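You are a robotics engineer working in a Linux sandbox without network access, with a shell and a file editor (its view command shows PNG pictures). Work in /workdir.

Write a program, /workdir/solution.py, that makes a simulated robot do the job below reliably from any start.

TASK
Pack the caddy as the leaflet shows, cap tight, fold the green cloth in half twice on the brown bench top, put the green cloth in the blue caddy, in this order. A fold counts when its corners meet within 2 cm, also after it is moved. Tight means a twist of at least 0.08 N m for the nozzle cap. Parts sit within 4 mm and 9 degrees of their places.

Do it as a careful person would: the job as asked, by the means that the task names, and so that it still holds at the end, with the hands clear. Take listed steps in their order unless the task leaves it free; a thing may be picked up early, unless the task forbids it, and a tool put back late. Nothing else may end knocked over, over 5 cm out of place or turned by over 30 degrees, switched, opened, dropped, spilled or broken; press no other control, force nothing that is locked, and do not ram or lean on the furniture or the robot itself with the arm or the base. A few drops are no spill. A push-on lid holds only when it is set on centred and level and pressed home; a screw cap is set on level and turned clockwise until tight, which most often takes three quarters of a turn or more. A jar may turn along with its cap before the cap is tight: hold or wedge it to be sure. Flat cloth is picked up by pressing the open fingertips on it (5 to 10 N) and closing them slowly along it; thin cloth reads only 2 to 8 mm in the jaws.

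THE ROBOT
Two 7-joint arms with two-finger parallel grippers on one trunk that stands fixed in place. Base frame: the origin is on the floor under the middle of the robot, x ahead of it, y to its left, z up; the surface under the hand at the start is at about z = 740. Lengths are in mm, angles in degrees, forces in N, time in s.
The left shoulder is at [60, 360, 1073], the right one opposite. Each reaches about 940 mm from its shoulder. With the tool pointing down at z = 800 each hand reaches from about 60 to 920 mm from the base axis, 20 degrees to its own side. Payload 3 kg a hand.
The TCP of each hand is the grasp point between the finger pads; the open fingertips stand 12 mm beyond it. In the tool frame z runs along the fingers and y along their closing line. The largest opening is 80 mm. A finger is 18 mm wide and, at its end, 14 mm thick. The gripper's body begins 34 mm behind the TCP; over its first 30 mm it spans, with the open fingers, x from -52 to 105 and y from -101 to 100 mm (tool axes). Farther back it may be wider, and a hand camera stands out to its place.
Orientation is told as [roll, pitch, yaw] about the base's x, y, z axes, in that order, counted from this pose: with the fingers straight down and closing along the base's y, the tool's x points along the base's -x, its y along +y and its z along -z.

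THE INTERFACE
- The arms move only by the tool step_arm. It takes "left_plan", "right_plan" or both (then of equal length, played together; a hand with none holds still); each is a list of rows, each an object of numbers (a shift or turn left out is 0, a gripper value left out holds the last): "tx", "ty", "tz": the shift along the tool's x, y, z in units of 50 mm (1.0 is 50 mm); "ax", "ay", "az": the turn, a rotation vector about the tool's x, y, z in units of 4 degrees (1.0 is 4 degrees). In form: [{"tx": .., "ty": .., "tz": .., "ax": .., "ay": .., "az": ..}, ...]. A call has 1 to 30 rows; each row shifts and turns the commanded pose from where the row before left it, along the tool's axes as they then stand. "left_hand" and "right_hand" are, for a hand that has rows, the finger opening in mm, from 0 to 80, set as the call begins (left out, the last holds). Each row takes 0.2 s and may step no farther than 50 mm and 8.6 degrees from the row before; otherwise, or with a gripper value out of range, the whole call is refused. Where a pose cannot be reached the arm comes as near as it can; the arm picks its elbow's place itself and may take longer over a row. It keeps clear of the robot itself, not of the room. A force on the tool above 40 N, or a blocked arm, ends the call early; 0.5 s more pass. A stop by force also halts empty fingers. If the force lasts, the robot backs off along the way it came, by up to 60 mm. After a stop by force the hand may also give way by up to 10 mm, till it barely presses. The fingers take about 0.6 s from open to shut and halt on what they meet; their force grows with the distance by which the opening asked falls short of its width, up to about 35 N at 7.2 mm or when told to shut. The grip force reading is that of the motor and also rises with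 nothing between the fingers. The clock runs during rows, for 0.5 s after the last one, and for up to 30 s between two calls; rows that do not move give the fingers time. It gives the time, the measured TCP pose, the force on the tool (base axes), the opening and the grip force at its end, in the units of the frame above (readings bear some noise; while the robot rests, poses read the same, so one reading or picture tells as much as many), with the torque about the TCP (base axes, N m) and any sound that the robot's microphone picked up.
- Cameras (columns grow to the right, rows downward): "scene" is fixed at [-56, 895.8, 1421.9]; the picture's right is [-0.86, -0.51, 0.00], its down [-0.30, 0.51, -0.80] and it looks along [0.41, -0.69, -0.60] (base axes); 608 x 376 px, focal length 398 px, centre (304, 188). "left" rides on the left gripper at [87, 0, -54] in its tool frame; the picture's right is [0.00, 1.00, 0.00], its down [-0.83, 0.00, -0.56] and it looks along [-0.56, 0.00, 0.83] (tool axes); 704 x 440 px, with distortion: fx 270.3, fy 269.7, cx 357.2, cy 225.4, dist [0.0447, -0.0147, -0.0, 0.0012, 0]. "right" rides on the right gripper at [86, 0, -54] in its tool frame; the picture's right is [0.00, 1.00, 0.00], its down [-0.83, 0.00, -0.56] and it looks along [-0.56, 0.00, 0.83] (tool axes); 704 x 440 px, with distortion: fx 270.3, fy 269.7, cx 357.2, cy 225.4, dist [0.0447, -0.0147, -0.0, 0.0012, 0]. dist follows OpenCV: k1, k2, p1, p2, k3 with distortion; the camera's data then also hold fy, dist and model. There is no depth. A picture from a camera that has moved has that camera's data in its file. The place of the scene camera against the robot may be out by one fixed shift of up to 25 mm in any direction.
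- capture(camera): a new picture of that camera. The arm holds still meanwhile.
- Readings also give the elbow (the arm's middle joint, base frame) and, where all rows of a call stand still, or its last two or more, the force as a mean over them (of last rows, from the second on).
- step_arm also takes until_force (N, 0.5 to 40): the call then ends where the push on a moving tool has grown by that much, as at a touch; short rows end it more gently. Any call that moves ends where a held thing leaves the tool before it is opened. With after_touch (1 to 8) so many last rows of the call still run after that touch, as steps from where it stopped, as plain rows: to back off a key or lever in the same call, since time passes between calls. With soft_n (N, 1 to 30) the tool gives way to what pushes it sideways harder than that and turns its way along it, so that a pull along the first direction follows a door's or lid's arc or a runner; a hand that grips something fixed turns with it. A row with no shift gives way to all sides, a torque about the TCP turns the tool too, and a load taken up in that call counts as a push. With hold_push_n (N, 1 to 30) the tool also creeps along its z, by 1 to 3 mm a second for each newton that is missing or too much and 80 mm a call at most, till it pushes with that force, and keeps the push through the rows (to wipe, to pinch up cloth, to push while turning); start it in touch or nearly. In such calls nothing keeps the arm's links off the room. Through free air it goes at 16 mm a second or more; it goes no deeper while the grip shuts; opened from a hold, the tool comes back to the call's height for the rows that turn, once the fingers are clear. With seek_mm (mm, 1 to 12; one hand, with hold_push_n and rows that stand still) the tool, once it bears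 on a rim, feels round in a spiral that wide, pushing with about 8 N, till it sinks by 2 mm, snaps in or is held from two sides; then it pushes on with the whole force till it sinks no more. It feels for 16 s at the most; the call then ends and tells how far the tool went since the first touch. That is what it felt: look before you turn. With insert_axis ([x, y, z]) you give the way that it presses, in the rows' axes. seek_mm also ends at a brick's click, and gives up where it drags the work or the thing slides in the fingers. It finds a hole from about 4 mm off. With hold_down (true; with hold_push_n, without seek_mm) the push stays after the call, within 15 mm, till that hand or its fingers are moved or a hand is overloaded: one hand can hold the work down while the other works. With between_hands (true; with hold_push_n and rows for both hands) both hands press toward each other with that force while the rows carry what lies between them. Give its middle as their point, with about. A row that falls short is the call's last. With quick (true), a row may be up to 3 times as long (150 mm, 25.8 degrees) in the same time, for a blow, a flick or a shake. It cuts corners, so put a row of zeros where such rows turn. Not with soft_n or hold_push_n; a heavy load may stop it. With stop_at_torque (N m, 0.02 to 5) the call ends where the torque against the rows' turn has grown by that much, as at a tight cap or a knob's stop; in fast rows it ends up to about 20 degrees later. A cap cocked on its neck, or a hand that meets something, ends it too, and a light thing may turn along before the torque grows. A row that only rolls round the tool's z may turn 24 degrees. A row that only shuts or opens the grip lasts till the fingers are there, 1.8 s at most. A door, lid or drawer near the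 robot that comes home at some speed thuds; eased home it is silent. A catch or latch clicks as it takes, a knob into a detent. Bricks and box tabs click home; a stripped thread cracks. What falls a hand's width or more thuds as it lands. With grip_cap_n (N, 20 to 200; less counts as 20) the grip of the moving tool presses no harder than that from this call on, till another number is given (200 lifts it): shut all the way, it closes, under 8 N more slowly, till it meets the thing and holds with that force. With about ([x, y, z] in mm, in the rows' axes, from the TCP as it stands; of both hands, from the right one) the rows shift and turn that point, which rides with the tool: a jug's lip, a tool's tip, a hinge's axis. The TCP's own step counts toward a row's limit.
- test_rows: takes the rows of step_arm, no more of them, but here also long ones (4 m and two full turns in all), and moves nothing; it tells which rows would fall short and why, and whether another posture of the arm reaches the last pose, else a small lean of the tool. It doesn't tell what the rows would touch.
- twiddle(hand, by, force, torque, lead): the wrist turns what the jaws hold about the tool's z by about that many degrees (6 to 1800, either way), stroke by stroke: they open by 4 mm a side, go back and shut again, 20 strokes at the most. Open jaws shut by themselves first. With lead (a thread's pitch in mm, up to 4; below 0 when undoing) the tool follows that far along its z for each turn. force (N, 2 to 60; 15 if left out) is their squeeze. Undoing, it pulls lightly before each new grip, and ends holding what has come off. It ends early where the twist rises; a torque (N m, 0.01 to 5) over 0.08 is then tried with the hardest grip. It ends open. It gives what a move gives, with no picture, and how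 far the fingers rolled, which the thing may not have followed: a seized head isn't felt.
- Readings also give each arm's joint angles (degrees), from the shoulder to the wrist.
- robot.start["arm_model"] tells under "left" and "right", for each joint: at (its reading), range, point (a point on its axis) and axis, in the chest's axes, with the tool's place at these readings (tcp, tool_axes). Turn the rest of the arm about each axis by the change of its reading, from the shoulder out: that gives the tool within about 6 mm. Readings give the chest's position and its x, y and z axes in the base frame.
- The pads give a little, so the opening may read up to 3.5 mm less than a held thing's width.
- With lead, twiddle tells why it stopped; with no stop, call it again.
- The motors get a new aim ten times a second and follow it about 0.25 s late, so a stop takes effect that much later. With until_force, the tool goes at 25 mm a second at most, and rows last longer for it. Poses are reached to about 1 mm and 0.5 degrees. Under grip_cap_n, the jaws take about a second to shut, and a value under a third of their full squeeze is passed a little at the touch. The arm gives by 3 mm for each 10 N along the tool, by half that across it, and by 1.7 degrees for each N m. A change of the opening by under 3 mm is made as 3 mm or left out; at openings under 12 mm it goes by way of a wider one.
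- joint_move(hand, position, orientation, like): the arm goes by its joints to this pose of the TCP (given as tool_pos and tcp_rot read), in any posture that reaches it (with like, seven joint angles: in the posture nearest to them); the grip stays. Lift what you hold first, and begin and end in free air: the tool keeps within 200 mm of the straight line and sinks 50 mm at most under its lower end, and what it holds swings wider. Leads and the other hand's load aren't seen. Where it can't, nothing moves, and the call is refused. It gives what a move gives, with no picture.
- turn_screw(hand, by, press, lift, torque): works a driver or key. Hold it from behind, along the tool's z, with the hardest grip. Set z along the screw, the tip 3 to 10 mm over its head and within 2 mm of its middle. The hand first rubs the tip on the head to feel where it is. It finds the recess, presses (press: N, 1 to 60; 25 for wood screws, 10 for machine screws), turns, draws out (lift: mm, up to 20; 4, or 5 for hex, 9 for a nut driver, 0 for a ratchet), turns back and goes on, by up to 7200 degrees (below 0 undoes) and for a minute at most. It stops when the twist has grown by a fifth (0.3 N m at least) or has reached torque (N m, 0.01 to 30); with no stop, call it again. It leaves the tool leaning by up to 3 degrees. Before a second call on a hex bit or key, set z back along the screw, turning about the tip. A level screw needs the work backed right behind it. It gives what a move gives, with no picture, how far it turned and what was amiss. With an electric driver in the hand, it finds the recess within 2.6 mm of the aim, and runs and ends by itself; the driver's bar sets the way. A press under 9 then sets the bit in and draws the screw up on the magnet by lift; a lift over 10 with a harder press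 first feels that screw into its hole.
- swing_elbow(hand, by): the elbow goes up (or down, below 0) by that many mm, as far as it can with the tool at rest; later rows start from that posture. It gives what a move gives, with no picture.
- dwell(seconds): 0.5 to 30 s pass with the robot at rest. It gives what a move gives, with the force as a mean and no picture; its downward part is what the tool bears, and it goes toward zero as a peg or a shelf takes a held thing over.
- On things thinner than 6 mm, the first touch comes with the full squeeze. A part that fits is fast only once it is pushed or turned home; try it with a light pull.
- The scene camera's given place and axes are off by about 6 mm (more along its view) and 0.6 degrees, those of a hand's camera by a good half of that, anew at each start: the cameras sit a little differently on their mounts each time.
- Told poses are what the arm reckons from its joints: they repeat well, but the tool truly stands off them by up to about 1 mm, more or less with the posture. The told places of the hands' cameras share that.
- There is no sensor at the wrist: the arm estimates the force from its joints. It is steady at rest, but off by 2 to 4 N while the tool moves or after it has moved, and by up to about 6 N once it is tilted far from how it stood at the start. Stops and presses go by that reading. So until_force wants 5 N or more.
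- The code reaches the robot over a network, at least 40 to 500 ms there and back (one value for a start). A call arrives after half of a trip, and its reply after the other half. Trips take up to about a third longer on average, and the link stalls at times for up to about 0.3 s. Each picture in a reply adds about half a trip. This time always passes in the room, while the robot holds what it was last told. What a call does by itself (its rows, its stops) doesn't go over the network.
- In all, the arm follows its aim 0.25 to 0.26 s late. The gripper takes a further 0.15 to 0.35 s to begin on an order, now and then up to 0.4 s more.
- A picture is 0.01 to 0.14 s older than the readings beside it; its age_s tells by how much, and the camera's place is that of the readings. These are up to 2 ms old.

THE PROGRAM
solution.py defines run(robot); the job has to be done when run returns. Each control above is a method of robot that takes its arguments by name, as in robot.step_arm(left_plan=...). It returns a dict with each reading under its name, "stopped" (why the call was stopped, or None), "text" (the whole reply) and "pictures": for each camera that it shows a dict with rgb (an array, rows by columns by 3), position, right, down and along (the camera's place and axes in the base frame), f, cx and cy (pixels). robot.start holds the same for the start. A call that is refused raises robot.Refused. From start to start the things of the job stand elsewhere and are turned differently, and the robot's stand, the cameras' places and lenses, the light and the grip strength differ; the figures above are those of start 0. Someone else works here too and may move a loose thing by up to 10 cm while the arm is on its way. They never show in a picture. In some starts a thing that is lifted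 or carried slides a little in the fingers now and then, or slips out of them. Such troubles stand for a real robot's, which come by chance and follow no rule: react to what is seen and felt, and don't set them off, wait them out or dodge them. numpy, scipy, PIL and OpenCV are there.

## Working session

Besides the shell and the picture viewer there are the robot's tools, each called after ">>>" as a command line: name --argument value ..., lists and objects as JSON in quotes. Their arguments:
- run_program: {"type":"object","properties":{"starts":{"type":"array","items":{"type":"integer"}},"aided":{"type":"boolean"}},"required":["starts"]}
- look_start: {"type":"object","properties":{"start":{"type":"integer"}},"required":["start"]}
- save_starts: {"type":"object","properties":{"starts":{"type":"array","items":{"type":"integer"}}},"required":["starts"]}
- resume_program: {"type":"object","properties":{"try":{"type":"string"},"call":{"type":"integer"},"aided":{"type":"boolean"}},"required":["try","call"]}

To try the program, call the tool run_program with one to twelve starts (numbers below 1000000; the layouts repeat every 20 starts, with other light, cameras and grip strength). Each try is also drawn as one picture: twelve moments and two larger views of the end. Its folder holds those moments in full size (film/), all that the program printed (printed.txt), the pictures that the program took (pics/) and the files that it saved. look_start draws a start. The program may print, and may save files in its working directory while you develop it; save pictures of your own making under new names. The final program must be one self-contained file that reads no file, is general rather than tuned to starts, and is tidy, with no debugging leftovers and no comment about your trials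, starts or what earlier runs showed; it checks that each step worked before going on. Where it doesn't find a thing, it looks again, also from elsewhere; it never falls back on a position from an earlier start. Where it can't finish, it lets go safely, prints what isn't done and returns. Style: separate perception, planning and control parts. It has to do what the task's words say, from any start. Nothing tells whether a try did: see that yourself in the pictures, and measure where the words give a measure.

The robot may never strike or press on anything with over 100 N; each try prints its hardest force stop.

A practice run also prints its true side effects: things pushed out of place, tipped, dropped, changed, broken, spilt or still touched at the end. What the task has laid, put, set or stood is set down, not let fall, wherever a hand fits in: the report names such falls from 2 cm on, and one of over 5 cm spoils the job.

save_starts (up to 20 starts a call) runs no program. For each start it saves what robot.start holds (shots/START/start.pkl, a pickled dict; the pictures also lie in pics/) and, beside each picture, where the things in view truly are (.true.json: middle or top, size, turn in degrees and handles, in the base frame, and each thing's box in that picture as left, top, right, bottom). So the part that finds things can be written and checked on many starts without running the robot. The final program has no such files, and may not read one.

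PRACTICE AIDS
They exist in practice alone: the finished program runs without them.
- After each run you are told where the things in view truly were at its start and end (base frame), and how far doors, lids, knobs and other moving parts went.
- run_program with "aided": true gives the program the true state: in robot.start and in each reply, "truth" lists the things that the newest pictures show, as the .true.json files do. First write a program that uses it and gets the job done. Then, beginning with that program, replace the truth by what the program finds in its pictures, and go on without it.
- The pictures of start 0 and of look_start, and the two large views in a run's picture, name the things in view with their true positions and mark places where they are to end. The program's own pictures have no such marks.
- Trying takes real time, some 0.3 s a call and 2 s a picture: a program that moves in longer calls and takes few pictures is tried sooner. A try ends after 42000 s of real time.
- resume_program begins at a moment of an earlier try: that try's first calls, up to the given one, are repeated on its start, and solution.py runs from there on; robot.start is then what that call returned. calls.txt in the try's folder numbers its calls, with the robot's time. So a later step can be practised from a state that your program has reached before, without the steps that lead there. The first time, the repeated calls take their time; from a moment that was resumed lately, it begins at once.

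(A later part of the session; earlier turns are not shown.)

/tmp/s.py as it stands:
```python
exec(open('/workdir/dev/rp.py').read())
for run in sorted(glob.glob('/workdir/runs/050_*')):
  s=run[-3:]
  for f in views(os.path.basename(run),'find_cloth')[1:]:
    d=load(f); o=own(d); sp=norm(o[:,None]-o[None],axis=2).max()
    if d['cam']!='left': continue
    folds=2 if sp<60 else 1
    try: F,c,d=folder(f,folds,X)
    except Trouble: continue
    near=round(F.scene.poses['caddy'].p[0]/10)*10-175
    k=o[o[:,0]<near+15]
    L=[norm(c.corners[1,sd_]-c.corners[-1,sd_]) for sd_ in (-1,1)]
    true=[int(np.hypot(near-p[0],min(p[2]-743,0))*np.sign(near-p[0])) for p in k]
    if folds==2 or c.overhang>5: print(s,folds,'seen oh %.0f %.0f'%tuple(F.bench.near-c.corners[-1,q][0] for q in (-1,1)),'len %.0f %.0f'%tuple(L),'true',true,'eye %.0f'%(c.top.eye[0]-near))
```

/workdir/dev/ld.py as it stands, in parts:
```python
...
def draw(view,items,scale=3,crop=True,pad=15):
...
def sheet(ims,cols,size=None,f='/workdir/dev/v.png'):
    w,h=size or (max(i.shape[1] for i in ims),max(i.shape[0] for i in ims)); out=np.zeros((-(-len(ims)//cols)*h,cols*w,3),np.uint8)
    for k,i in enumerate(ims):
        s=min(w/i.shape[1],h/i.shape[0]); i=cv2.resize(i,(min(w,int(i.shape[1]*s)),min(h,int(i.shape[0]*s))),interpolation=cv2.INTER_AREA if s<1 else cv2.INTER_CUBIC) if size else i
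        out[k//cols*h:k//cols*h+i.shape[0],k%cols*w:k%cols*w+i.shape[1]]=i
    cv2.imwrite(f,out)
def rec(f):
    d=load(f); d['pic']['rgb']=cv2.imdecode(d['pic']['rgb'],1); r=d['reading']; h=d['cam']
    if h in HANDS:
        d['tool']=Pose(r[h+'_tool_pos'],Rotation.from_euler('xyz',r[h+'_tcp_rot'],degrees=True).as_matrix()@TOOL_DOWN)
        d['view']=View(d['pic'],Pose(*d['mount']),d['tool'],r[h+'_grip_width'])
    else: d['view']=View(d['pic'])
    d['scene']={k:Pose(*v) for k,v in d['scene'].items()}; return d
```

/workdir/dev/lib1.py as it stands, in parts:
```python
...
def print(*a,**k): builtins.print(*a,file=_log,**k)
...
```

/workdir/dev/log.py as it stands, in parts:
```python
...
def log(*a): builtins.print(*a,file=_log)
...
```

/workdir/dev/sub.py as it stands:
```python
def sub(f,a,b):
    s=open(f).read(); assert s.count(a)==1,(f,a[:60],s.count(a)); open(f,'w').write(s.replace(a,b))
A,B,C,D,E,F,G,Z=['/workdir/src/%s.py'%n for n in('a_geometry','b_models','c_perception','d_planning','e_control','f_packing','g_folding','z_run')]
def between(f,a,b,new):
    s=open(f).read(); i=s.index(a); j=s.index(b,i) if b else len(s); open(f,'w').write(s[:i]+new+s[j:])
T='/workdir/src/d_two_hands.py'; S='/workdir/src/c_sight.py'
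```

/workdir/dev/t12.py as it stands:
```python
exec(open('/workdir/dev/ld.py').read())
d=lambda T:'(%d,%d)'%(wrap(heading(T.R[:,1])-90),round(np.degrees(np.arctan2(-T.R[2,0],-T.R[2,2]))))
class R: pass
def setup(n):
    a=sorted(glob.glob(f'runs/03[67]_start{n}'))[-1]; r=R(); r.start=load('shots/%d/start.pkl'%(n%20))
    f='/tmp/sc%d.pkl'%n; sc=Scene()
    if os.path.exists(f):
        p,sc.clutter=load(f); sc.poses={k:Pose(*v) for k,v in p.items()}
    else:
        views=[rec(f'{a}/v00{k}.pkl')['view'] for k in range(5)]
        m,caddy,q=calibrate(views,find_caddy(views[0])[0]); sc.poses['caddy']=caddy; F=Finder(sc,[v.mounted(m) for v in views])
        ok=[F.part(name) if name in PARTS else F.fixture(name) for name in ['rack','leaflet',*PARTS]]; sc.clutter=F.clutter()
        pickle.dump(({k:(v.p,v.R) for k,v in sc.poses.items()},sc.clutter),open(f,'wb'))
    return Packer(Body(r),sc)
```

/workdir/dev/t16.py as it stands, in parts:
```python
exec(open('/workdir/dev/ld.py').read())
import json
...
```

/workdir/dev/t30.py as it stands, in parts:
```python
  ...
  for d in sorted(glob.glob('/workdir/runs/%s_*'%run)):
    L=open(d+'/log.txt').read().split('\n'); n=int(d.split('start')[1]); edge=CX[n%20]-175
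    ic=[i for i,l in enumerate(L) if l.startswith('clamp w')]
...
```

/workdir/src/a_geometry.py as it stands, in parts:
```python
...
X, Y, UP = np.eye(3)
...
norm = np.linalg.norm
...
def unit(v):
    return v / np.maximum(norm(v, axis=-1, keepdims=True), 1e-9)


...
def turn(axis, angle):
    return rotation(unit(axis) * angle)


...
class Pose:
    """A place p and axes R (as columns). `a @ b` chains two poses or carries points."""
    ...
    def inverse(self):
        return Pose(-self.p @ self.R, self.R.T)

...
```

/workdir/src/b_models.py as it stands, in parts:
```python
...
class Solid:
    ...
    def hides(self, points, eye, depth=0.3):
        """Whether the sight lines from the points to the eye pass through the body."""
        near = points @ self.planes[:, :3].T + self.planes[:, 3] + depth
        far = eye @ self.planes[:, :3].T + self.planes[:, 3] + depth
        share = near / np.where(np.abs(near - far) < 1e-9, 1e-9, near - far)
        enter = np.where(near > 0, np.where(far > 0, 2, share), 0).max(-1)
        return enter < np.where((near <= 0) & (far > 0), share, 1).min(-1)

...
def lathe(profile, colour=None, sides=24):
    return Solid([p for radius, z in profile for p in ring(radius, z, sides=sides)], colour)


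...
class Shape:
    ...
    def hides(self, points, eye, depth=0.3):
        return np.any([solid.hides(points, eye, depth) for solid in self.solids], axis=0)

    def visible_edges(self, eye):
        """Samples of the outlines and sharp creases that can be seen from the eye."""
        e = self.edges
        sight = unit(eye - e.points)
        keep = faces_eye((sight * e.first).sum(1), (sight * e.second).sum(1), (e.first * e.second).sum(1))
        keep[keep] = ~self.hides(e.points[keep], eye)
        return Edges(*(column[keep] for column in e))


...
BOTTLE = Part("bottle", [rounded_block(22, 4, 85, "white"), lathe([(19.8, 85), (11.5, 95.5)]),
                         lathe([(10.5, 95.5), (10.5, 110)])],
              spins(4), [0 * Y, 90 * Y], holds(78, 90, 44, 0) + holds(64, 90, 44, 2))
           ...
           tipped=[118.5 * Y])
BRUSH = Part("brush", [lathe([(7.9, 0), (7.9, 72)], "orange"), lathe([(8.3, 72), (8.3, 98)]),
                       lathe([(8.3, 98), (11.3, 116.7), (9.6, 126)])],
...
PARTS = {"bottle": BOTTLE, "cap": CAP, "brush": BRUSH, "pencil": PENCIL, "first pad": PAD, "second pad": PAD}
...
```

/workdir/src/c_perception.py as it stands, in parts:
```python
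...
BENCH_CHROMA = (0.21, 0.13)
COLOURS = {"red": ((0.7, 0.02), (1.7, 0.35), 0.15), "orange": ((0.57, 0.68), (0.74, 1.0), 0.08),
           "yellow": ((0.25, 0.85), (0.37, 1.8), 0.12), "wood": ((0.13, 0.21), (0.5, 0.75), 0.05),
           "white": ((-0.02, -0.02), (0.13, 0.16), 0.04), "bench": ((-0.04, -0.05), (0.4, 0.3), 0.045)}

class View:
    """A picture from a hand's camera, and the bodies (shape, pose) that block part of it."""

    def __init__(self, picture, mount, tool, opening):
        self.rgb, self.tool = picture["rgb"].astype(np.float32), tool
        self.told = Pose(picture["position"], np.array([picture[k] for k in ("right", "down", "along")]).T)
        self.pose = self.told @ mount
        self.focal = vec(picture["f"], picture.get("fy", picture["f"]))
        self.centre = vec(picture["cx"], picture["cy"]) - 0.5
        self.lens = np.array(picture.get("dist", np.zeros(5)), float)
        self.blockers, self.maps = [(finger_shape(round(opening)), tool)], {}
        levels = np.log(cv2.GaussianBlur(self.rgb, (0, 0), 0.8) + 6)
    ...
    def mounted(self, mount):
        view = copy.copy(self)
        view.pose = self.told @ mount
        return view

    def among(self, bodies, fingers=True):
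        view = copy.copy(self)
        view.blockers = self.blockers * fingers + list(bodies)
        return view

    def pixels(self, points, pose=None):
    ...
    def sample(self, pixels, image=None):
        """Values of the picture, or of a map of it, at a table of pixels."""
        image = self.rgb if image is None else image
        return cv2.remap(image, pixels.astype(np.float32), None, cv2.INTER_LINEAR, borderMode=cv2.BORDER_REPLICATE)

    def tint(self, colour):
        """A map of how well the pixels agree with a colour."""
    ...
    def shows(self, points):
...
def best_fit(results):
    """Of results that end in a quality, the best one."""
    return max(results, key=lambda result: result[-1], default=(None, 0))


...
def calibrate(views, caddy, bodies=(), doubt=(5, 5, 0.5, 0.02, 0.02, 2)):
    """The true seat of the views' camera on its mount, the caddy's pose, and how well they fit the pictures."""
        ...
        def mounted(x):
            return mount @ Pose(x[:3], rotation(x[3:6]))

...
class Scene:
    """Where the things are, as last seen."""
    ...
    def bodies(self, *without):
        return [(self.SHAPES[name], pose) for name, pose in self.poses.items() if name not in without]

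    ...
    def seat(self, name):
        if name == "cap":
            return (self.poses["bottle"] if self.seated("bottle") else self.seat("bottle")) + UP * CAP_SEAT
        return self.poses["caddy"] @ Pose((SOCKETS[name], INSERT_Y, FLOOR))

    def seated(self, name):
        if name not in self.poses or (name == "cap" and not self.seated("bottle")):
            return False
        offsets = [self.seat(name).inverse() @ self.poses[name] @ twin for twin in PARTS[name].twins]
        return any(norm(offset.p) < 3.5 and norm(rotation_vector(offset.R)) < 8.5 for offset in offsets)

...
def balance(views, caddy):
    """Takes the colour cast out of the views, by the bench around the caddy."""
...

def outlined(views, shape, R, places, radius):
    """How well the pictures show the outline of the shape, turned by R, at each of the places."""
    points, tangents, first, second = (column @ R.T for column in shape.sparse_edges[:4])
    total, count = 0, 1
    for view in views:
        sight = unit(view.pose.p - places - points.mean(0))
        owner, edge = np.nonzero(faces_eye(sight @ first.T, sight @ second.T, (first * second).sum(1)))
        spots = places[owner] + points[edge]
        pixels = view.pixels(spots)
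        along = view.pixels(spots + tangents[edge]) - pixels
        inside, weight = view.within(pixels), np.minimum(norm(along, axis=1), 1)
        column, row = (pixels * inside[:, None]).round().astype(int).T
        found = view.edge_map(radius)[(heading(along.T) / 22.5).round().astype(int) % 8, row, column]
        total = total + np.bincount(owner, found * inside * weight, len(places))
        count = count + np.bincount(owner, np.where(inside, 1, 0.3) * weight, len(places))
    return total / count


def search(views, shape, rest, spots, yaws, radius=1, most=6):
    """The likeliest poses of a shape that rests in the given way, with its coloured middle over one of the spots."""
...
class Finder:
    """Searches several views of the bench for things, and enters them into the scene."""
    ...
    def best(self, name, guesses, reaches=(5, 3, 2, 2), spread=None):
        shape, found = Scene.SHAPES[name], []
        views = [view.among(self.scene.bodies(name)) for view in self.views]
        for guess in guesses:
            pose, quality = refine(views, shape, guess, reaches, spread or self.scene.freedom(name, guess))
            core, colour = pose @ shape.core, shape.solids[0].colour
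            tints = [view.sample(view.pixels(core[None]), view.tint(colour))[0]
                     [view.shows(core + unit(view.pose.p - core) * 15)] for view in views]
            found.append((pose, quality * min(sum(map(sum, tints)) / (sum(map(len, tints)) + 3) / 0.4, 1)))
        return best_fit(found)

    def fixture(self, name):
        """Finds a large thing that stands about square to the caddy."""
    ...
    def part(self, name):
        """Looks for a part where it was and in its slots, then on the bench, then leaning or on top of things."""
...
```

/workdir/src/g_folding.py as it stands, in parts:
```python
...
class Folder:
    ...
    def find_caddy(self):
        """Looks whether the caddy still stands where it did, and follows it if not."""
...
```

View /workdir/dev/v.png

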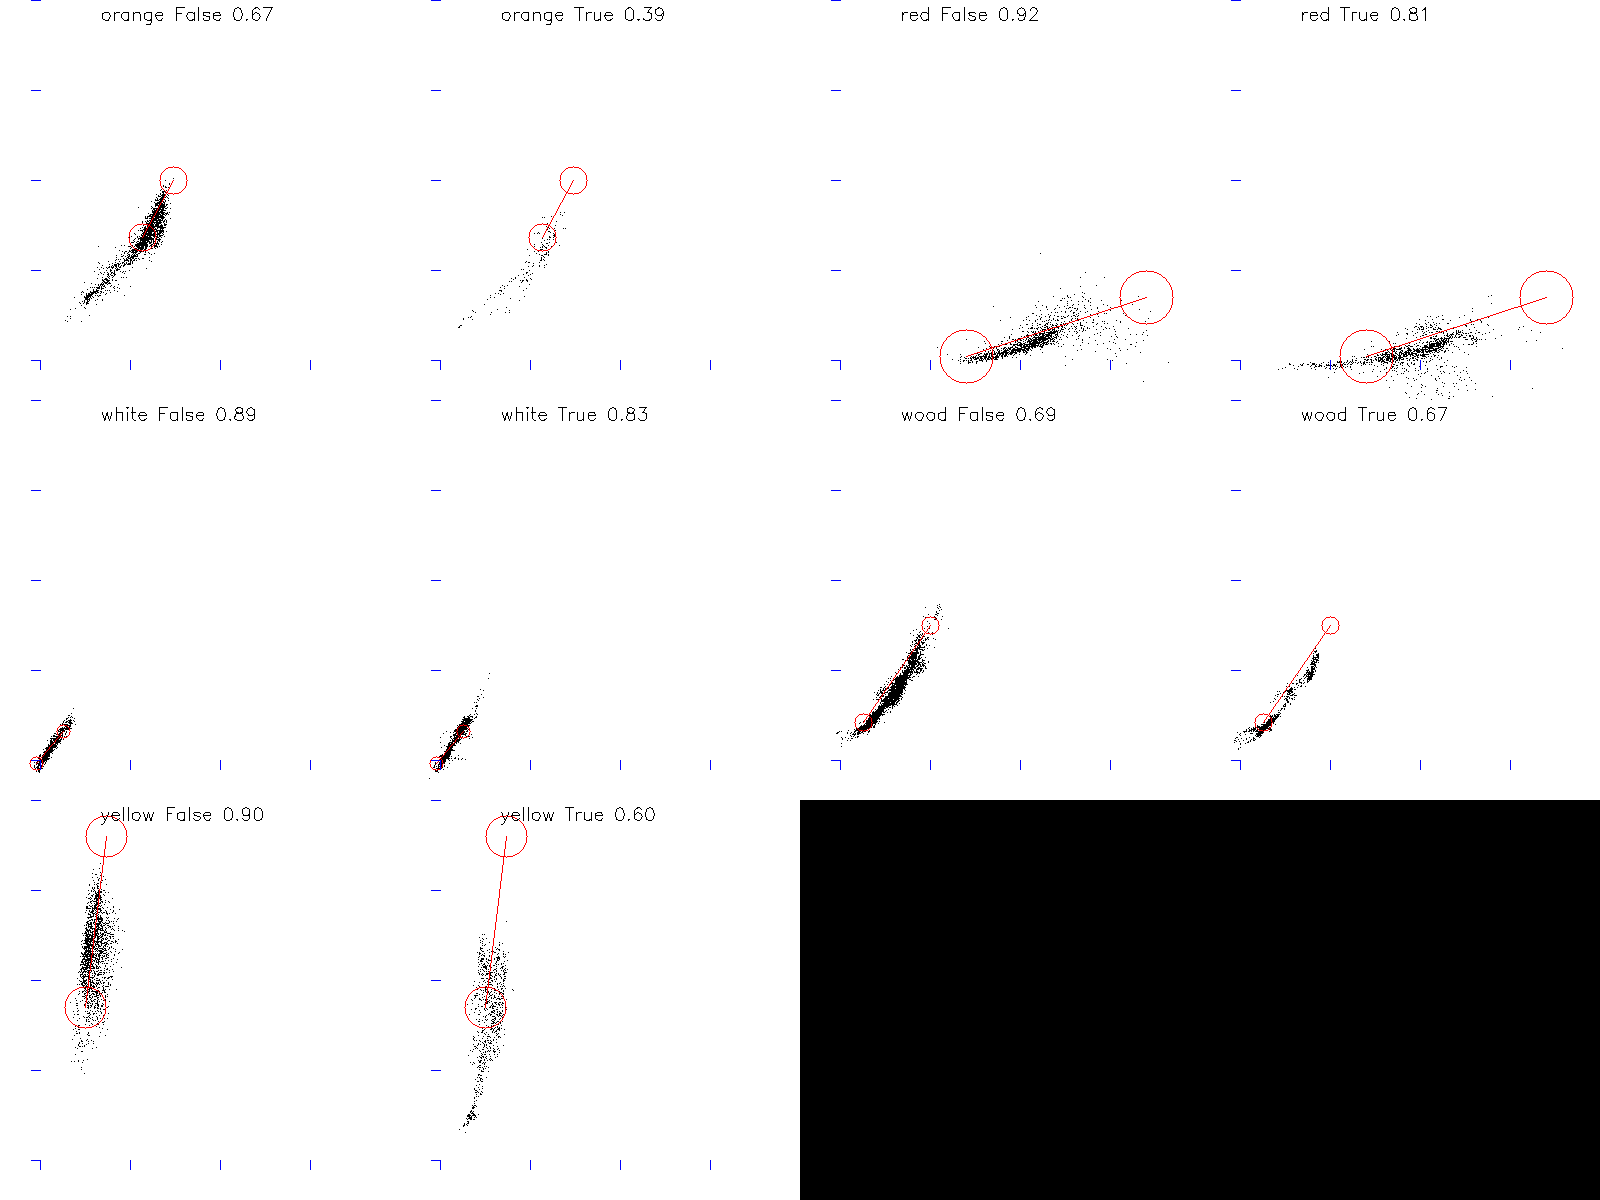

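```bash
cd /workdir; cat > /tmp/e.py <<'E'
exec(open('/workdir/dev/sub.py').read())
sub(B,'''    def visible_edges(self, eye):
        """Samples of the outlines''','''    def coloured_spots(self, eye):
        """Where the sight lines to the core meet the first solid's surface, unless another solid is in front."""
        planes, sight = self.solids[0].planes, unit(eye - self.core)
        depths = -(self.core @ planes[:, :3].T + planes[:, 3]) / np.maximum(sight @ planes[:, :3].T, 1e-6)
        spots = self.core + sight * depths.min(1, keepdims=True)
        return spots[~self.hides(spots, eye)]

    def visible_edges(self, eye):
        """Samples of the outlines''')
E
python3 /tmp/e.py; cat > /tmp/v2.py <<'E'
exec(open('/workdir/dev/ld.py').read())
import re
rows={}
for run in sorted(glob.glob('runs/054_*')+glob.glob('runs/046_*')+glob.glob('runs/045_*')):
    try: L=open(run+'/log.txt').read().split('\n')
    except: continue
    k0=[int(re.search(r'pic v(\d+)',l).group(1)) for l in L if 'survey>overview>look_from>look' in l]
    for k in list(dict.fromkeys(k0[:3]+k0[-1:])):
        try:
            ds=[rec(f'{run}/v{j:03d}.pkl') for j in range(k,k+6)]
        except Exception as e: continue
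        if not all('survey' in d['where'] for d in ds[:5]): continue
        sc=Scene(); sc.poses=dict(ds[5]['scene'])
        if 'caddy' not in sc.poses: continue
        m=Pose(*ds[5]['mount']) if ds[5]['cam']=='right' else Pose(*ds[4]['mount']); views=[d['view'].mounted(m) for d in ds[:5]]
        balance(views,sc.poses['caddy'])
        if '699' in run and k>0: sc.poses['brush']=Pose((609,-63.5,753.9),turn(UP,-90)@turn(Y,88.5))
        if 'brush' not in sc.poses and sc.seated('pencil'): sc.poses['brush']=sc.seat('brush')
        for name in PARTS:
            if name not in sc.poses: continue
            pose=sc.poses[name]; shape=PARTS[name].shape; T=[]
            for v in views:
                core=pose@shape.coloured_spots(pose.inverse()@v.pose.p)
                if not len(core): continue
                v=v.among(sc.bodies(name)); ok=v.shows(core)
                c=v.sample(v.pixels(core[None]),v.chroma)[0][ok]; t=v.sample(v.pixels(core[None]),v.tint(shape.solids[0].colour))[0][ok]
                inc=abs((sc.poses['caddy'].inverse()@pose.p)[:2]).max()<148 and pose.p[1]>sc.poses['caddy'].p[1]-145
                rows.setdefault((shape.solids[0].colour,inc),[]).extend(np.c_[c,t]); T+=list(t)
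            s=sum(T)/(len(T)+3)
            if s<.5: print(run,k,name,len(T),'%.2f'%s,pose.p)
pickle.dump(rows,open('/tmp/rows.pkl','wb'))
ims=[]
for (col,inc),r in sorted(rows.items()):
    r=np.array(r); im=np.full((400,400,3),255,np.uint8); S=180; f=lambda c:(int(40+c[0]*S),int(360-c[1]*S))
    for c in r: cv2.circle(im,f(c),0,(0,0,0))
    a,b,w=COLOURS[col]; cv2.line(im,f(a),f(b),(0,0,255)); cv2.circle(im,f(a),int(w*S),(0,0,255)); cv2.circle(im,f(b),int(w*S),(0,0,255))
    for g in np.arange(0,2.1,.5): cv2.line(im,f((g,-.05)),f((g,.0)),(255,0,0)); cv2.line(im,f((-.05,g)),f((0,g)),(255,0,0))
    cv2.putText(im,f'{col} {inc} {r[:,2].mean():.2f}',(100,20),0,.6,(0,0,0)); ims.append(im)
sheet(ims,4)
E
OMP_NUM_THREADS=1 timeout 550 python3 /tmp/v2.py
```

```text
runs/045_start220 85 brush 35 0.27 [ 456.52 -170.98  745.55]
runs/045_start221 65 brush 39 0.18 [ 606.85 -220.15  746.08]
runs/045_start221 65 second pad 51 0.35 [ 476.12 -220.94  745.69]
runs/045_start222 48 brush 39 0.21 [ 606.67 -227.39  745.11]
runs/045_start222 93 brush 39 0.22 [ 606.64 -227.35  745.48]
runs/045_start224 37 brush 37 0.29 [ 506.55 -269.46  745.64]
runs/045_start226 28 brush 36 0.46 [ 557.04 -169.69  745.99]
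runs/045_start226 37 brush 36 0.45 [ 557.05 -169.53  745.41]
runs/045_start226 82 brush 36 0.45 [ 557.07 -169.61  745.92]
runs/045_start227 0 first pad 60 0.43 [ 665.12 -269.23  738.82]
runs/045_start229 19 brush 57 0.38 [ 606.2  -234.88  753.43]
runs/045_start229 30 brush 57 0.35 [ 606.08 -234.75  753.46]
runs/054_start680 41 brush 35 0.19 [ 455.76 -169.5   745.87]
runs/054_start680 41 second pad 49 0.44 [ 325.35 -168.63  745.76]
runs/054_start680 50 brush 35 0.18 [ 455.97 -169.55  746.  ]
runs/054_start680 50 second pad 49 0.43 [ 325.33 -168.76  745.52]
runs/054_start680 95 brush 35 0.18 [ 455.91 -169.54  745.91]
runs/054_start680 95 second pad 49 0.47 [ 325.41 -168.71  745.54]
runs/054_start682 48 brush 39 0.16 [ 602.12 -221.11  745.79]
runs/054_start683 44 brush 37 0.22 [ 556.83 -219.35  745.71]
runs/054_start683 63 brush 37 0.24 [ 556.84 -219.25  746.06]
runs/054_start685 53 brush 22 0.26 [ 556.48 -269.81  745.36]
runs/054_start685 55 brush 32 0.35 [ 555.94 -269.25  745.51]
runs/054_start686 64 brush 36 0.24 [ 557.66 -169.64  745.94]
runs/054_start686 129 brush 36 0.25 [ 557.77 -169.61  745.93]
runs/054_start686 454 brush 36 0.24 [ 558.96 -167.24  745.96]
runs/054_start687 0 first pad 60 0.42 [ 663.85 -268.83  739.65]
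runs/054_start687 10 first pad 60 0.40 [ 664.19 -268.99  739.26]
runs/054_start687 57 brush 40 0.25 [ 504.5  -327.05  746.14]
runs/054_start688 37 brush 37 0.18 [ 555.18 -219.38  745.65]
runs/054_start688 37 second pad 51 0.48 [ 423.97 -219.67  745.55]
runs/054_start688 46 brush 37 0.19 [ 555.22 -219.54  745.54]
runs/054_start688 46 second pad 51 0.50 [ 424.08 -219.65  745.38]
runs/054_start688 74 brush 39 0.21 [ 554.99 -219.51  745.57]
runs/054_start693 37 brush 40 0.21 [ 606.56 -268.84  745.93]
runs/054_start693 37 second pad 51 0.36 [ 475.12 -266.64  745.2 ]
runs/054_start693 46 brush 40 0.20 [ 606.48 -269.02  745.78]
runs/054_start693 46 second pad 51 0.36 [ 475.3  -266.9   745.46]
runs/054_start693 64 brush 40 0.22 [ 606.48 -268.86  746.22]
runs/054_start693 64 second pad 51 0.39 [ 475.01 -266.82  745.59]
runs/054_start695 37 brush 38 0.20 [ 607.28 -169.4   745.83]
runs/054_start695 46 brush 38 0.19 [ 607.41 -169.39  745.64]
runs/054_start695 64 brush 38 0.22 [ 607.28 -169.21  745.97]
runs/054_start697 50 brush 40 0.34 [ 556.46 -319.58  745.67]
runs/054_start698 71 brush 40 0.33 [ 506.51 -220.08  745.63]
runs/054_start698 71 second pad 51 0.46 [ 375.1  -220.47  745.39]
runs/054_start699 16 brush 58 0.25 [609.  -63.5 753.9]
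runs/054_start699 25 brush 58 0.25 [609.  -63.5 753.9]
runs/054_start699 73 brush 58 0.24 [609.  -63.5 753.9]
```

View /workdir/dev/v.png

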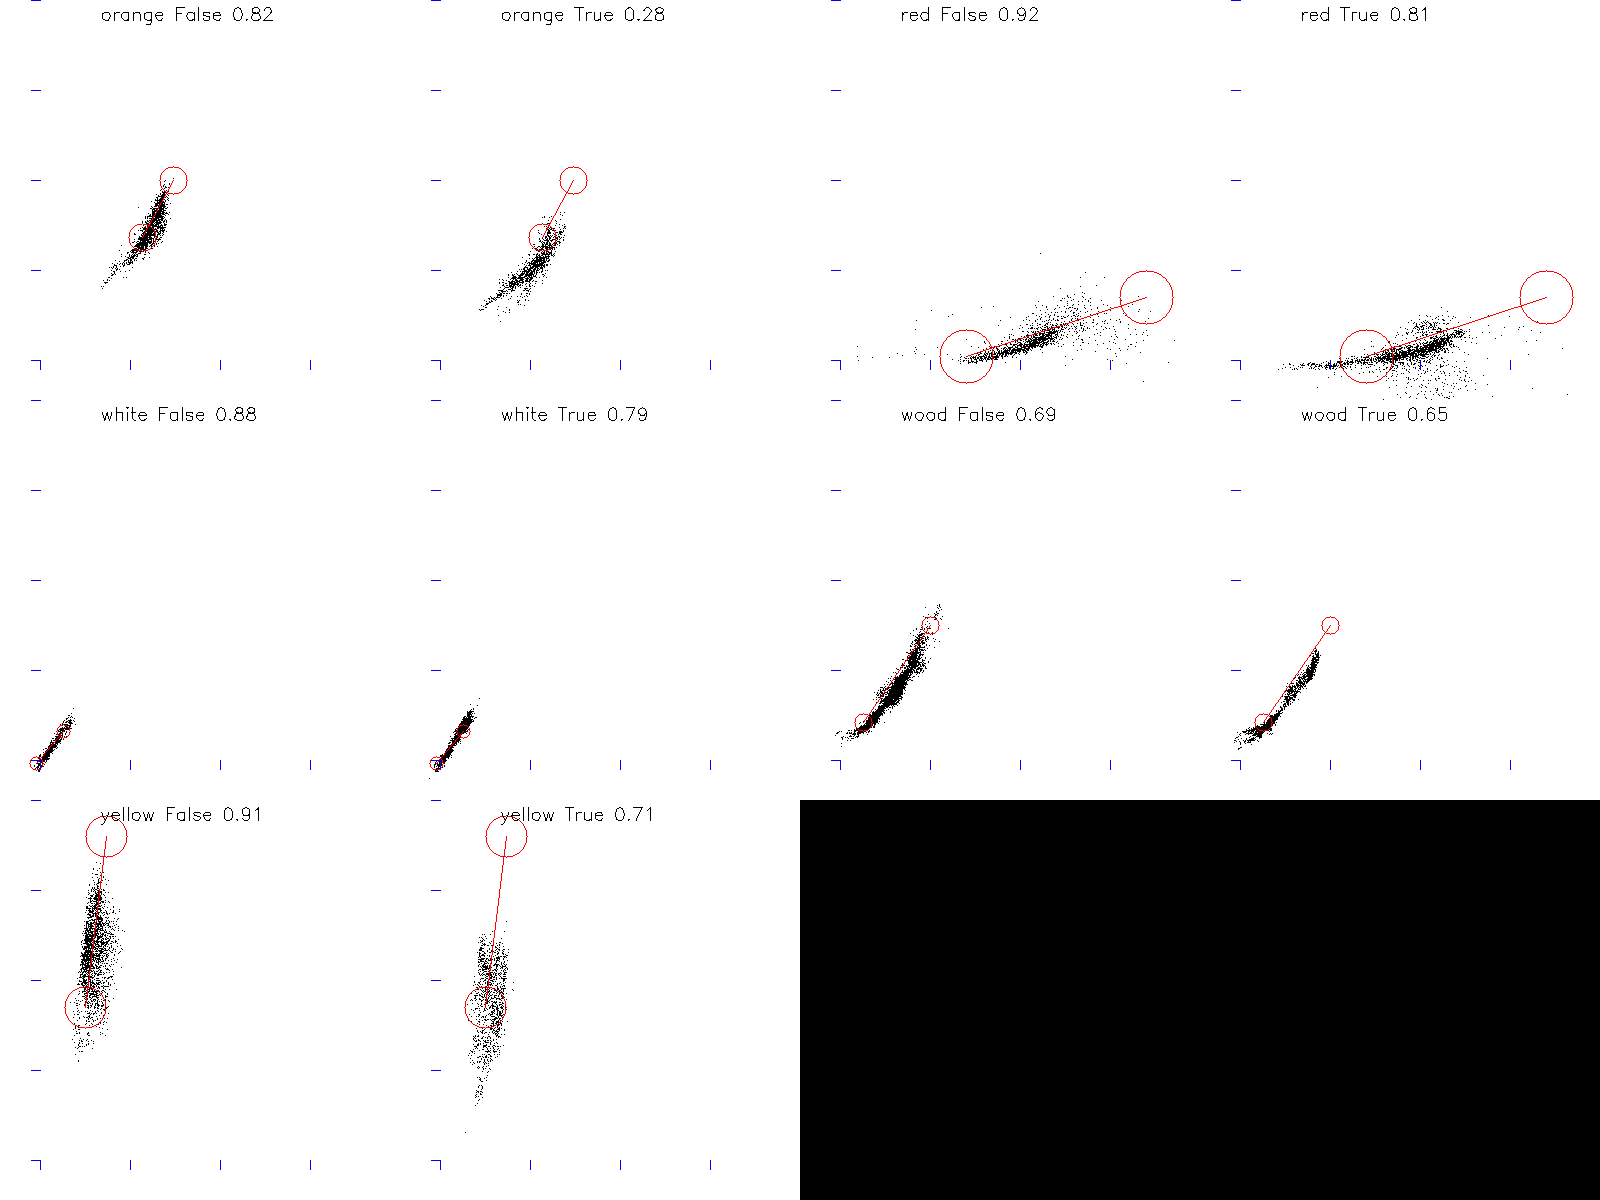

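```bash
cd /workdir; cat > /tmp/e.py <<'E'
exec(open('/workdir/dev/sub.py').read())
between(C,'COLOURS = {','\n\n\nclass View','''COLOURS = {"red": ((0.62, 0.0), (1.7, 0.35), 0.15), "orange": ((0.49, 0.47), (0.73, 0.96), 0.08),
           "yellow": ((0.25, 0.72), (0.37, 1.8), 0.11), "wood": ((0.11, 0.17), (0.52, 0.73), 0.05),
           "white": ((-0.02, -0.02), (0.15, 0.19), 0.04), "bench": ((-0.04, -0.05), (0.4, 0.3), 0.045)}''')
sub(C,'''            core, colour = pose @ shape.core, shape.solids[0].colour
            tints = [view.sample(view.pixels(core[None]), view.tint(colour))[0]
                     [view.shows(core + unit(view.pose.p - core) * 15)] for view in views]
            found.append((pose, quality * min(sum(map(sum, tints)) / (sum(map(len, tints)) + 3) / 0.4, 1)))
        return best_fit(found)
''','''            found.append((pose, quality * min(coloured(views, shape, pose) / 0.4, 1)))
        return best_fit(found)
''')
sub(C,'''def outlined(views''','''def coloured(views, shape, pose):
    """How well the pictures show the shape's colour where it should be seen."""
    tints = []
    for view in views:
        spots = pose @ shape.coloured_spots(pose.inverse() @ view.pose.p)
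        spots = spots[view.shows(spots)]
        if len(spots):
            tints.extend(view.sample(view.pixels(spots[None]), view.tint(shape.solids[0].colour))[0])
    return sum(tints) / (len(tints) + 3)


def outlined(views''')
sub(B,'''[lathe([(7.9, 0), (7.9, 72)], "orange"), lathe([(8.3, 72), (8.3, 98)]),''','''[lathe([(7.9, 0), (7.9, 81)], "orange"), lathe([(7.6, 81), (7.6, 98)]),''')
E
python3 /tmp/e.py; cat > dev/t31.py <<'E'
exec(open('/workdir/dev/ld.py').read())
import re
TN={'bottle':'square bottle','cap':'nozzle cap','brush':'round brush','pencil':'flat pencil','first pad':'clamp pad','second pad':'clamp pad'}
_e=Finder.enter; Q={}
def ent(s,name,pose,q,least): Q[name]=q; return _e(s,name,pose,q,least)
Finder.enter=ent
for a in sys.argv[1:]:
  for run in sorted(glob.glob('runs/'+a.split(':')[0])):
    L=open(run+'/log.txt').read().split('\n')
    k0=[int(re.search(r'pic v(\d+)',l).group(1)) for l in L if 'survey>overview>look_from>look' in l]
    for k in ([int(a.split(':')[1])] if ':' in a else list(dict.fromkeys(k0[:2]+k0[-1:]))):
        t=time.time()
        try: ds=[rec(f'{run}/v{j:03d}.pkl') for j in range(k,k+5)]
        except Exception: continue
        if not all('survey' in d['where'] for d in ds) or any('overview' in d['where'] for d in ds[1:]): continue
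        views=[d['view'] for d in ds]; c,q0=find_caddy(views[0]); m,caddy,q=calibrate(views,c); views=[v.mounted(m) for v in views]
        sc=Scene(); sc.poses['caddy']=caddy; F=Finder(sc,views); out=[]; tr=[x for d in ds for x in d['truth'] or []]
        for name in ['rack','leaflet',*PARTS]:
            ok=F.part(name) if name in PARTS else F.fixture(name)
            if not ok: out.append('%s MISSING %.2f'%(name,Q[name])); continue
            e=min([norm(sc.poses[name]@PARTS[name].middle-x['centre']) for x in tr if x['name']==TN[name] and 'centre' in x],default=-1) if name in PARTS else 0
            out.append('%s %.2f'%(name[:3],Q[name])+(' ERR%.1f'%e if e>2.5 else ''))
        print(run[5:],k,'%.2f'%q,' | '.join(out),'%.0fs'%(time.time()-t),flush=True)
E
(OMP_NUM_THREADS=1 timeout 550 python3 dev/t31.py '054_start68*' > /tmp/o1 2>&1 & OMP_NUM_THREADS=1 timeout 550 python3 dev/t31.py '054_start69*' > /tmp/o2 2>&1; wait); cat /tmp/o1 /tmp/o2
```

```text
054_start680 0 0.73 rac 0.75 | lea 0.50 | bot 0.65 | cap 0.77 | bru 0.68 | pen 0.63 | fir 0.79 | sec 0.77 27s
054_start680 41 0.63 rac 0.77 | lea 0.53 | bottle MISSING 0.41 | cap 0.79 | bru 0.66 | pen 0.65 | fir 0.72 | sec 0.67 78s
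054_start680 95 0.62 rac 0.77 | lea 0.53 | bot 0.58 ERR240.0 | cap 0.77 | bru 0.66 | pen 0.65 | fir 0.73 | sec 0.68 78s
054_start682 0 0.74 rac 0.71 | lea 0.55 | bot 0.65 | cap 0.73 | bru 0.65 | pen 0.65 | fir 0.73 | sec 0.73 24s
054_start682 12 0.72 rac 0.73 | lea 0.55 | bot 0.66 | cap 0.79 | bru 0.69 | pen 0.67 | fir 0.81 | sec 0.75 12s
054_start682 48 0.67 rac 0.82 | lea 0.56 | bot 0.51 ERR263.0 | cap 0.83 | bru 0.76 | pen 0.68 | fir 0.81 | sec 0.80 77s
054_start683 0 0.83 rac 0.68 | lea 0.57 | bot 0.69 | cap 0.77 | bru 0.75 | pen 0.72 | fir 0.86 | sec 0.81 16s
054_start683 28 0.71 rac 0.67 | lea 0.57 | bot 0.75 ERR370.0 | cap 0.84 | bru 0.78 | pen 0.72 | fir 0.86 | sec 0.86 36s
054_start683 63 0.67 rac 0.84 | lea 0.56 | bot 0.75 ERR370.1 | cap 0.83 | bru 0.77 | pen 0.73 | fir 0.79 | sec 0.76 33s
054_start685 0 0.83 rac 0.80 | lea 0.52 | bot 0.77 | cap 0.85 | bru 0.72 | pen 0.72 | fir 0.87 | sec 0.85 18s
054_start685 16 0.83 rac 0.82 | lea 0.53 | bot 0.78 | cap 0.82 | bru 0.74 | pen 0.72 | fir 0.87 | sec 0.87 27s
054_start685 55 0.69 rac 0.85 | lea 0.58 | bottle MISSING 0.43 | cap 0.84 | bru 0.80 | pen 0.75 | fir 0.80 | sec 0.79 83s
054_start686 0 0.82 rac 0.84 | lea 0.51 | bot 0.74 | cap 0.78 | bru 0.74 | pen 0.72 | fir 0.85 | sec 0.85 22s
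054_start693 0 0.79 rac 0.81 | lea 0.46 | bot 0.67 | cap 0.80 | bru 0.74 | pen 0.68 | fir 0.86 | sec 0.82 15s
054_start693 37 0.65 rac 0.81 | lea 0.50 | bottle MISSING 0.41 | cap 0.80 | bru 0.75 | pen 0.68 | fir 0.82 | sec 0.79 74s
054_start693 64 0.65 rac 0.83 | lea 0.50 | bot 0.60 ERR247.7 | cap 0.81 | bru 0.76 | pen 0.64 | fir 0.81 | sec 0.77 28s
054_start695 0 0.79 rac 0.80 | lea 0.61 | bot 0.72 | cap 0.82 | bru 0.74 | pen 0.74 | fir 0.87 | sec 0.85 17s
054_start695 37 0.63 rac 0.80 | lea 0.60 | bottle MISSING 0.45 | cap 0.84 | bru 0.74 | pen 0.72 | fir 0.85 | sec 0.83 77s
054_start695 64 0.63 rac 0.77 | lea 0.58 | bottle MISSING 0.45 | cap 0.80 | bru 0.73 | pen 0.71 | fir 0.81 | sec 0.81 80s
054_start697 0 0.83 rac 0.72 | lea 0.46 | bot 0.73 | cap 0.81 | bru 0.77 | pen 0.74 | fir 0.80 | sec 0.79 16s
054_start697 7 0.85 rac 0.74 | lea 0.46 | bot 0.73 | cap 0.83 | bru 0.76 | pen 0.74 | fir 0.78 | sec 0.82 26s
054_start697 50 0.66 rac 0.83 | lea 0.50 | bot 0.56 ERR224.6 | cap 0.85 | bru 0.78 | pen 0.72 | fir 0.77 | sec 0.74 81s
054_start698 0 0.70 rac 0.78 | lea 0.51 | bot 0.64 | cap 0.71 | bru 0.62 | pen 0.56 | fir 0.77 | sec 0.74 28s
054_start698 71 0.59 rac 0.79 | lea 0.53 | bottle MISSING 0.46 | cap 0.76 | bru 0.63 | pen 0.63 | fir 0.71 | sec 0.68 78s
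054_start699 0 0.77 rac 0.78 | lea 0.45 | bot 0.67 | cap 0.69 | bru 0.66 | pen 0.66 | fir 0.79 | sec 0.77 18s
```

```bash
cd /workdir; grep -nE "RECOVER|TAKE|^direct|^aside|enter second|refine_grasp" runs/054_start686/log.txt | cut -c1-190 | sed -n 20,75p
```

```text
179:refine_grasp d [0. 0. 0.] err [-0.3 -0.3 -0.4] true [471.0, -170.0, 944.0] yaw 90.0 tilt 0 [0.1s]
183:refine_grasp d [0. 0. 0.] err [ 0.  -0.1  0. ] true [471.0, -170.0, 824.0] yaw 90.0 tilt 0 [0.1s]
194:direct NONE [0.3s]
195:aside n6 c129 w40/58 (111,0) (120,0) rows True [7.0s]
196:== TAKE second pad
212:refine_grasp d [0. 0. 0.] err [ 1.   0.5 -0.3] true [573.0, -25.0, 920.0] yaw 30.0 tilt 90 [0.1s]
222:direct NONE [0.3s]
223:aside n7 c125 w40/58 (120,0) (120,0) rows True [7.0s]
224:== TAKE second pad
240:refine_grasp d [0. 0. 0.] err [0.3 0.5 0. ] true [575.0, -26.0, 920.0] yaw 30.0 tilt 90 [0.1s]
250:direct NONE [0.3s]
251:aside n7 c125 w40/58 (120,0) (120,0) rows True [6.7s]
252:== TAKE second pad
268:refine_grasp d [0. 0. 0.] err [ 0.8  0.6 -0.1] true [574.0, -26.0, 920.0] yaw 30.0 tilt 90 [0.1s]
278:direct NONE [0.2s]
279:aside n7 c125 w40/58 (120,0) (120,0) rows True [5.8s]
280:== TAKE second pad
296:refine_grasp d [0. 0. 0.] err [ 0.4 -0.5 -1.1] true [575.0, -25.0, 920.0] yaw 30.0 tilt 90 [0.1s]
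306:direct NONE [0.3s]
307:aside n7 c125 w40/58 (120,0) (120,0) rows True [7.0s]
308:== TAKE second pad
324:refine_grasp d [0. 0. 0.] err [ 1.2 -0.6 -0.9] true [574.0, -25.0, 920.0] yaw 30.0 tilt 90 [0.1s]
334:direct NONE [0.2s]
335:aside n7 c125 w40/58 (120,0) (120,0) rows True [5.3s]
336:== TAKE second pad
352:refine_grasp d [0. 0. 0.] err [ 0.6 -0.4  0.2] true [574.0, -25.0, 921.0] yaw 30.0 tilt 90 [0.1s]
362:direct NONE [0.2s]
363:aside n7 c125 w40/58 (120,0) (120,0) rows True [6.1s]
364:== TAKE second pad
380:refine_grasp d [0. 0. 0.] err [ 0.9  0.6 -0.5] true [574.0, -25.0, 921.0] yaw 30.0 tilt 90 [0.1s]
390:direct NONE [0.2s]
391:aside n7 c125 w40/58 (120,0) (120,0) rows True [6.3s]
392:== TAKE second pad
408:refine_grasp d [0. 0. 0.] err [ 0.4  1.4 -0.6] true [576.0, -26.0, 920.0] yaw 30.0 tilt 90 [0.1s]
437:enter second pad [592.1 -50.9 752. ]/[119.7  90. ] q0.90 err [1.2 0.2 0. ] true [576.0, -25.0, 752.0] yaw 30.0 tilt 90 [0.0s]
454:enter second pad [592.2 -50.9 751.8]/[119.6  90. ] q0.93 err [ 1.4  0.2 -0.2] true [576.0, -25.0, 752.0] yaw 30.0 tilt 90 [0.0s]
455:direct NONE [0.2s]
456:aside n4 c125 w40/58 (119,0) (120,0) rows True [6.2s]
457:== TAKE second pad
473:refine_grasp d [0. 0. 0.] err [ 0.9 -0.5 -0.2] true [575.0, -24.0, 920.0] yaw 30.0 tilt 90 [0.1s]
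483:direct NONE [0.3s]
484:aside n4 c125 w40/58 (120,0) (120,0) rows True [6.4s]
485:== TAKE second pad
501:refine_grasp d [0. 0. 0.] err [ 0.5  0.8 -0.4] true [521.0, -25.0, 921.0] yaw 30.0 tilt 90 [0.1s]
511:direct NONE [0.2s]
512:aside n4 c124 w40/58 (120,0) (120,0) rows True [6.3s]
513:== TAKE second pad
529:refine_grasp d [0. 0. 0.] err [1.  0.2 0.2] true [575.0, -25.0, 920.0] yaw 30.0 tilt 90 [0.1s]
539:direct NONE [0.2s]
540:aside n7 c125 w40/58 (120,0) (120,0) rows True [5.9s]
541:== TAKE second pad
557:refine_grasp d [0. 0. 0.] err [ 0.2  0.2 -0.6] true [575.0, -25.0, 921.0] yaw 30.0 tilt 90 [0.1s]
567:direct NONE [0.2s]
568:aside n4 c125 w40/58 (120,0) (120,0) rows True [5.9s]
569:== TAKE second pad
585:refine_grasp d [0. 0. 0.] err [-0.3  0.1 -0.4] true [521.0, -25.0, 920.0] yaw 30.0 tilt 90 [0.1s]
```

```bash
cd /workdir; grep -nE "RECOVER|TAKE|^direct|^aside|enter (first|second)" runs/054_start686/log.txt | cut -c1-150 | head -24; echo; for r in runs/04[3-9]_start*6; do n=${r##*start}; [ $((n%20)) = 6 ] && echo $r && grep -nE "RECOVER|TAKE|^direct|^aside|enter (first|second)|PACKED" $r/log.txt | cut -c1-150 | tail -22; done; cat dev/t11.py
```

```text
20:enter first pad [ 761.9 -287.4  739.7]/[67.7  0. ] q0.85 err [ 1.9  0.6 -0.3] true [760.0, -288.0, 770.0] yaw -23.0 tilt 0 [0.0s]
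21:enter second pad [ 575.3 -376.6  745.6]/[111.9  90. ] q0.85 err [ 2.1  0.2 -0.4] true [562.0, -349.0, 746.0] yaw 22.0 tilt 90 [0.0s]
22:direct n21 c7 w44/62 (62,-40) (90,-40) rows True [1.3s]
23:== TAKE bottle
54:direct n18 c16 w30/48 (45,20) (90,-70) rows True [1.2s]
55:== TAKE cap
100:direct n21 c17 w16/34 (-29,-60) (150,-60) rows True [3.4s]
101:== TAKE brush
130:direct n30 c0 w14/32 (0,0) (0,0) rows True [1.7s]
131:== TAKE pencil
162:direct n14 c10 w40/58 (67,-20) (-179,-20) rows True [1.6s]
163:== TAKE first pad
194:direct NONE [0.3s]
195:aside n6 c129 w40/58 (111,0) (120,0) rows True [7.0s]
196:== TAKE second pad
222:direct NONE [0.3s]
223:aside n7 c125 w40/58 (120,0) (120,0) rows True [7.0s]
224:== TAKE second pad
250:direct NONE [0.3s]
251:aside n7 c125 w40/58 (120,0) (120,0) rows True [6.7s]
252:== TAKE second pad
278:direct NONE [0.2s]
279:aside n7 c125 w40/58 (120,0) (120,0) rows True [5.8s]
280:== TAKE second pad

runs/045_start226
279:enter second pad [ 573.6 -376.1  745.5]/[111.6  90. ] q0.81 err [ 0.5  0.8 -0.5] true [562.0, -349.0, 746.0] yaw 22.0 tilt 90 [0.0s]
280:== RECOVER the cap is not to be seen
301:enter first pad [ 760.2 -288.1  739.5]/[67.4  0.2] q0.88 err [ 0.2  0.  -0.5] true [760.0, -288.0, 770.0] yaw -23.0 tilt 0 [0.0s]
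302:enter second pad [ 573.2 -376.2  745.3]/[111.6  90. ] q0.82 err [ 0.2  0.7 -0.6] true [562.0, -349.0, 746.0] yaw 22.0 tilt 90 [0.0s]
318:enter first pad [ 760.2 -287.8  739.7]/[67.4  0.2] q0.86 err [ 0.2  0.3 -0.3] true [760.0, -288.0, 770.0] yaw -23.0 tilt 0 [0.0s]
319:enter second pad [ 573.5 -376.1  745.5]/[111.7  89.9] q0.83 err [ 0.5  0.8 -0.5] true [562.0, -349.0, 746.0] yaw 22.0 tilt 90 [0.0s]
320:== RECOVER the cap is not to be seen
339:enter first pad [ 760.6 -288.   739.5]/[67.5  0.2] q0.88 err [ 0.6  0.1 -0.5] true [760.0, -288.0, 770.0] yaw -23.0 tilt 0 [0.0s]
340:enter second pad [ 573.3 -376.2  745.3]/[111.6  89.9] q0.82 err [ 0.3  0.7 -0.7] true [562.0, -349.0, 746.0] yaw 22.0 tilt 90 [0.0s]
356:enter first pad [ 760.4 -287.8  739.6]/[67.6  0.2] q0.87 err [ 0.4  0.3 -0.4] true [760.0, -288.0, 770.0] yaw -23.0 tilt 0 [0.0s]
357:enter second pad [ 573.5 -376.1  745.5]/[111.7  89.9] q0.81 err [ 0.5  0.8 -0.5] true [562.0, -349.0, 746.0] yaw 22.0 tilt 90 [0.0s]
358:== RECOVER the cap is not to be seen
377:enter first pad [ 760.5 -288.1  739.3]/[67.6  0.2] q0.88 err [ 0.5  0.  -0.7] true [760.0, -288.0, 770.0] yaw -23.0 tilt 0 [0.0s]
378:enter second pad [ 573.4 -376.2  745.1]/[111.6  90. ] q0.82 err [ 0.4  0.7 -0.8] true [562.0, -349.0, 746.0] yaw 22.0 tilt 90 [0.0s]
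394:enter first pad [ 760.4 -287.7  739.5]/[67.7  0.2] q0.85 err [ 0.3  0.4 -0.5] true [760.0, -288.0, 770.0] yaw -23.0 tilt 0 [0.0s]
395:enter second pad [ 573.7 -376.1  745.3]/[111.6  89.9] q0.81 err [ 0.6  0.8 -0.7] true [562.0, -349.0, 746.0] yaw 22.0 tilt 90 [0.0s]
396:== RECOVER the cap is not to be seen
415:enter first pad [ 760.7 -287.9  739.4]/[67.5  0.3] q0.88 err [ 0.7  0.2 -0.6] true [760.0, -288.0, 770.0] yaw -23.0 tilt 0 [0.0s]
416:enter second pad [ 573.5 -376.3  745.3]/[111.6  89.9] q0.81 err [ 0.4  0.6 -0.7] true [562.0, -349.0, 746.0] yaw 22.0 tilt 90 [0.0s]
434:enter first pad [ 760.5 -287.7  739.8]/[67.4  0.3] q0.86 err [ 0.4  0.4 -0.2] true [760.0, -288.0, 770.0] yaw -23.0 tilt 0 [0.0s]
435:enter second pad [ 573.8 -376.1  745.5]/[111.7  89.9] q0.81 err [ 0.7  0.8 -0.4] true [562.0, -349.0, 746.0] yaw 22.0 tilt 90 [0.0s]
436:== RECOVER the cap is not to be seen
runs/046_start246
49:== RECOVER
90:== RECOVER
runs/049_start566
exec(open('/workdir/dev/t12.py').read())
# dry run of the packing plan on recorded surveys
for a in sys.argv[1:]:
    n=int(a); t=time.time(); P=setup(n); sc=P.scene; out=[]
    def show(k,name,T):
        p=T[0]; out.append('%s%s c%d w%d%s%s'%(k,name[:3],p.cost,p.grasp.width,d(p.pick.tool),d(p.place.tool))) if k or p.cost>14 else None; sc.poses[name]=p.place.frame
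    P.set_aside=lambda n,T:show('>>',n,T); P.insert=P.set_on=lambda n,T:show('',n,T); P.tighten=lambda:setattr(P,'tight',True)
    try:
        for _ in range(14):
            if P.undone(): P.step(P.undone()[0])
    except Exception as e: out.append('FAIL '+repr(e))
    print(n,P.undone(),' | '.join(out),'%.0fs'%(time.time()-t),flush=True)
```

```bash
cd /workdir; cat > /tmp/v3.py <<'E'
exec(open('/workdir/dev/ld.py').read())
ims=[]
for run,k in (('054_start683',63),('054_start693',64)):
    ds=[rec(f'runs/{run}/v{j:03d}.pkl') for j in range(k,k+5)]
    views=[d['view'] for d in ds]; c,q0=find_caddy(views[0]); m,caddy,q=calibrate(views,c); views=[v.mounted(m) for v in views]
    sc=Scene(); sc.poses['caddy']=caddy; F=Finder(sc,views); F.fixture('rack'); F.fixture('leaflet'); F.part('bottle'); print(sc.poses['bottle'].p,sc.poses['bottle'].R[2])
    print({t['name']:t.get('centre') for d in ds for t in d['truth']})
    ims+=[draw(v,[(BOTTLE.shape,sc.poses['bottle'])],1,False) for v in (views[0],views[3])]
sheet(ims,2)
E
OMP_NUM_THREADS=1 python3 /tmp/v3.py
```

```text
[852.41  -0.46 756.62] [-0.88  0.47 -0.02]
{'square bottle': [613.0, -220.0, 801.0], 'round brush': [555.0, -221.0, 809.0], 'flat pencil': [513.0, -219.0, 807.0], 'clamp pad': [470.0, -219.0, 776.0], 'nozzle cap': [613.0, -220.0, 862.0], 'green cloth': [595.0, 295.0, 741.0], 'brown bench top': None, 'blue caddy': None, 'clamp screw': [687.0, 673.0, 831.0], 'iron weight': [455.0, 625.0, 770.0], 'star knob': [555.0, 630.0, 750.0], 'upright c-clamp': [671.0, 673.0, 793.0], 'green rib': [471.0, -422.0, 761.0], 'black rib': [466.0, -459.0, 761.0], 'leaflet': [913.0, -130.0, 873.0], 'tip block': [662.0, -441.0, 760.0], 'red rib': [476.0, -496.0, 761.0], 'locating dowel': [411.0, 720.0, 765.0]}
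[ 898.   -267.86  765.52] [-0.96  0.26 -0.06]
{'square bottle': [662.0, -270.0, 801.0], 'round brush': [606.0, -269.0, 809.0], 'flat pencil': [562.0, -268.0, 807.0], 'clamp pad': [474.0, -268.0, 776.0], 'nozzle cap': [662.0, -270.0, 862.0], 'green cloth': [689.0, 227.0, 741.0], 'brown bench top': None, 'blue caddy': None, 'iron weight': [505.0, 575.0, 770.0], 'star knob': [605.0, 580.0, 750.0], 'clamp screw': [737.0, 623.0, 831.0], 'hold-down bar': [645.0, 743.0, 748.0], 'upright c-clamp': [721.0, 623.0, 793.0], 'green rib': [521.0, -472.0, 761.0], 'black rib': [516.0, -509.0, 761.0], 'red rib': [526.0, -546.0, 761.0], 'tip block': [712.0, -491.0, 760.0], 'leaflet': [970.0, -183.0, 873.0], 'locating dowel': [461.0, 670.0, 765.0], 'blue rib': [519.0, -583.0, 761.0], 'root block': [728.0, -565.0, 757.0]}
```

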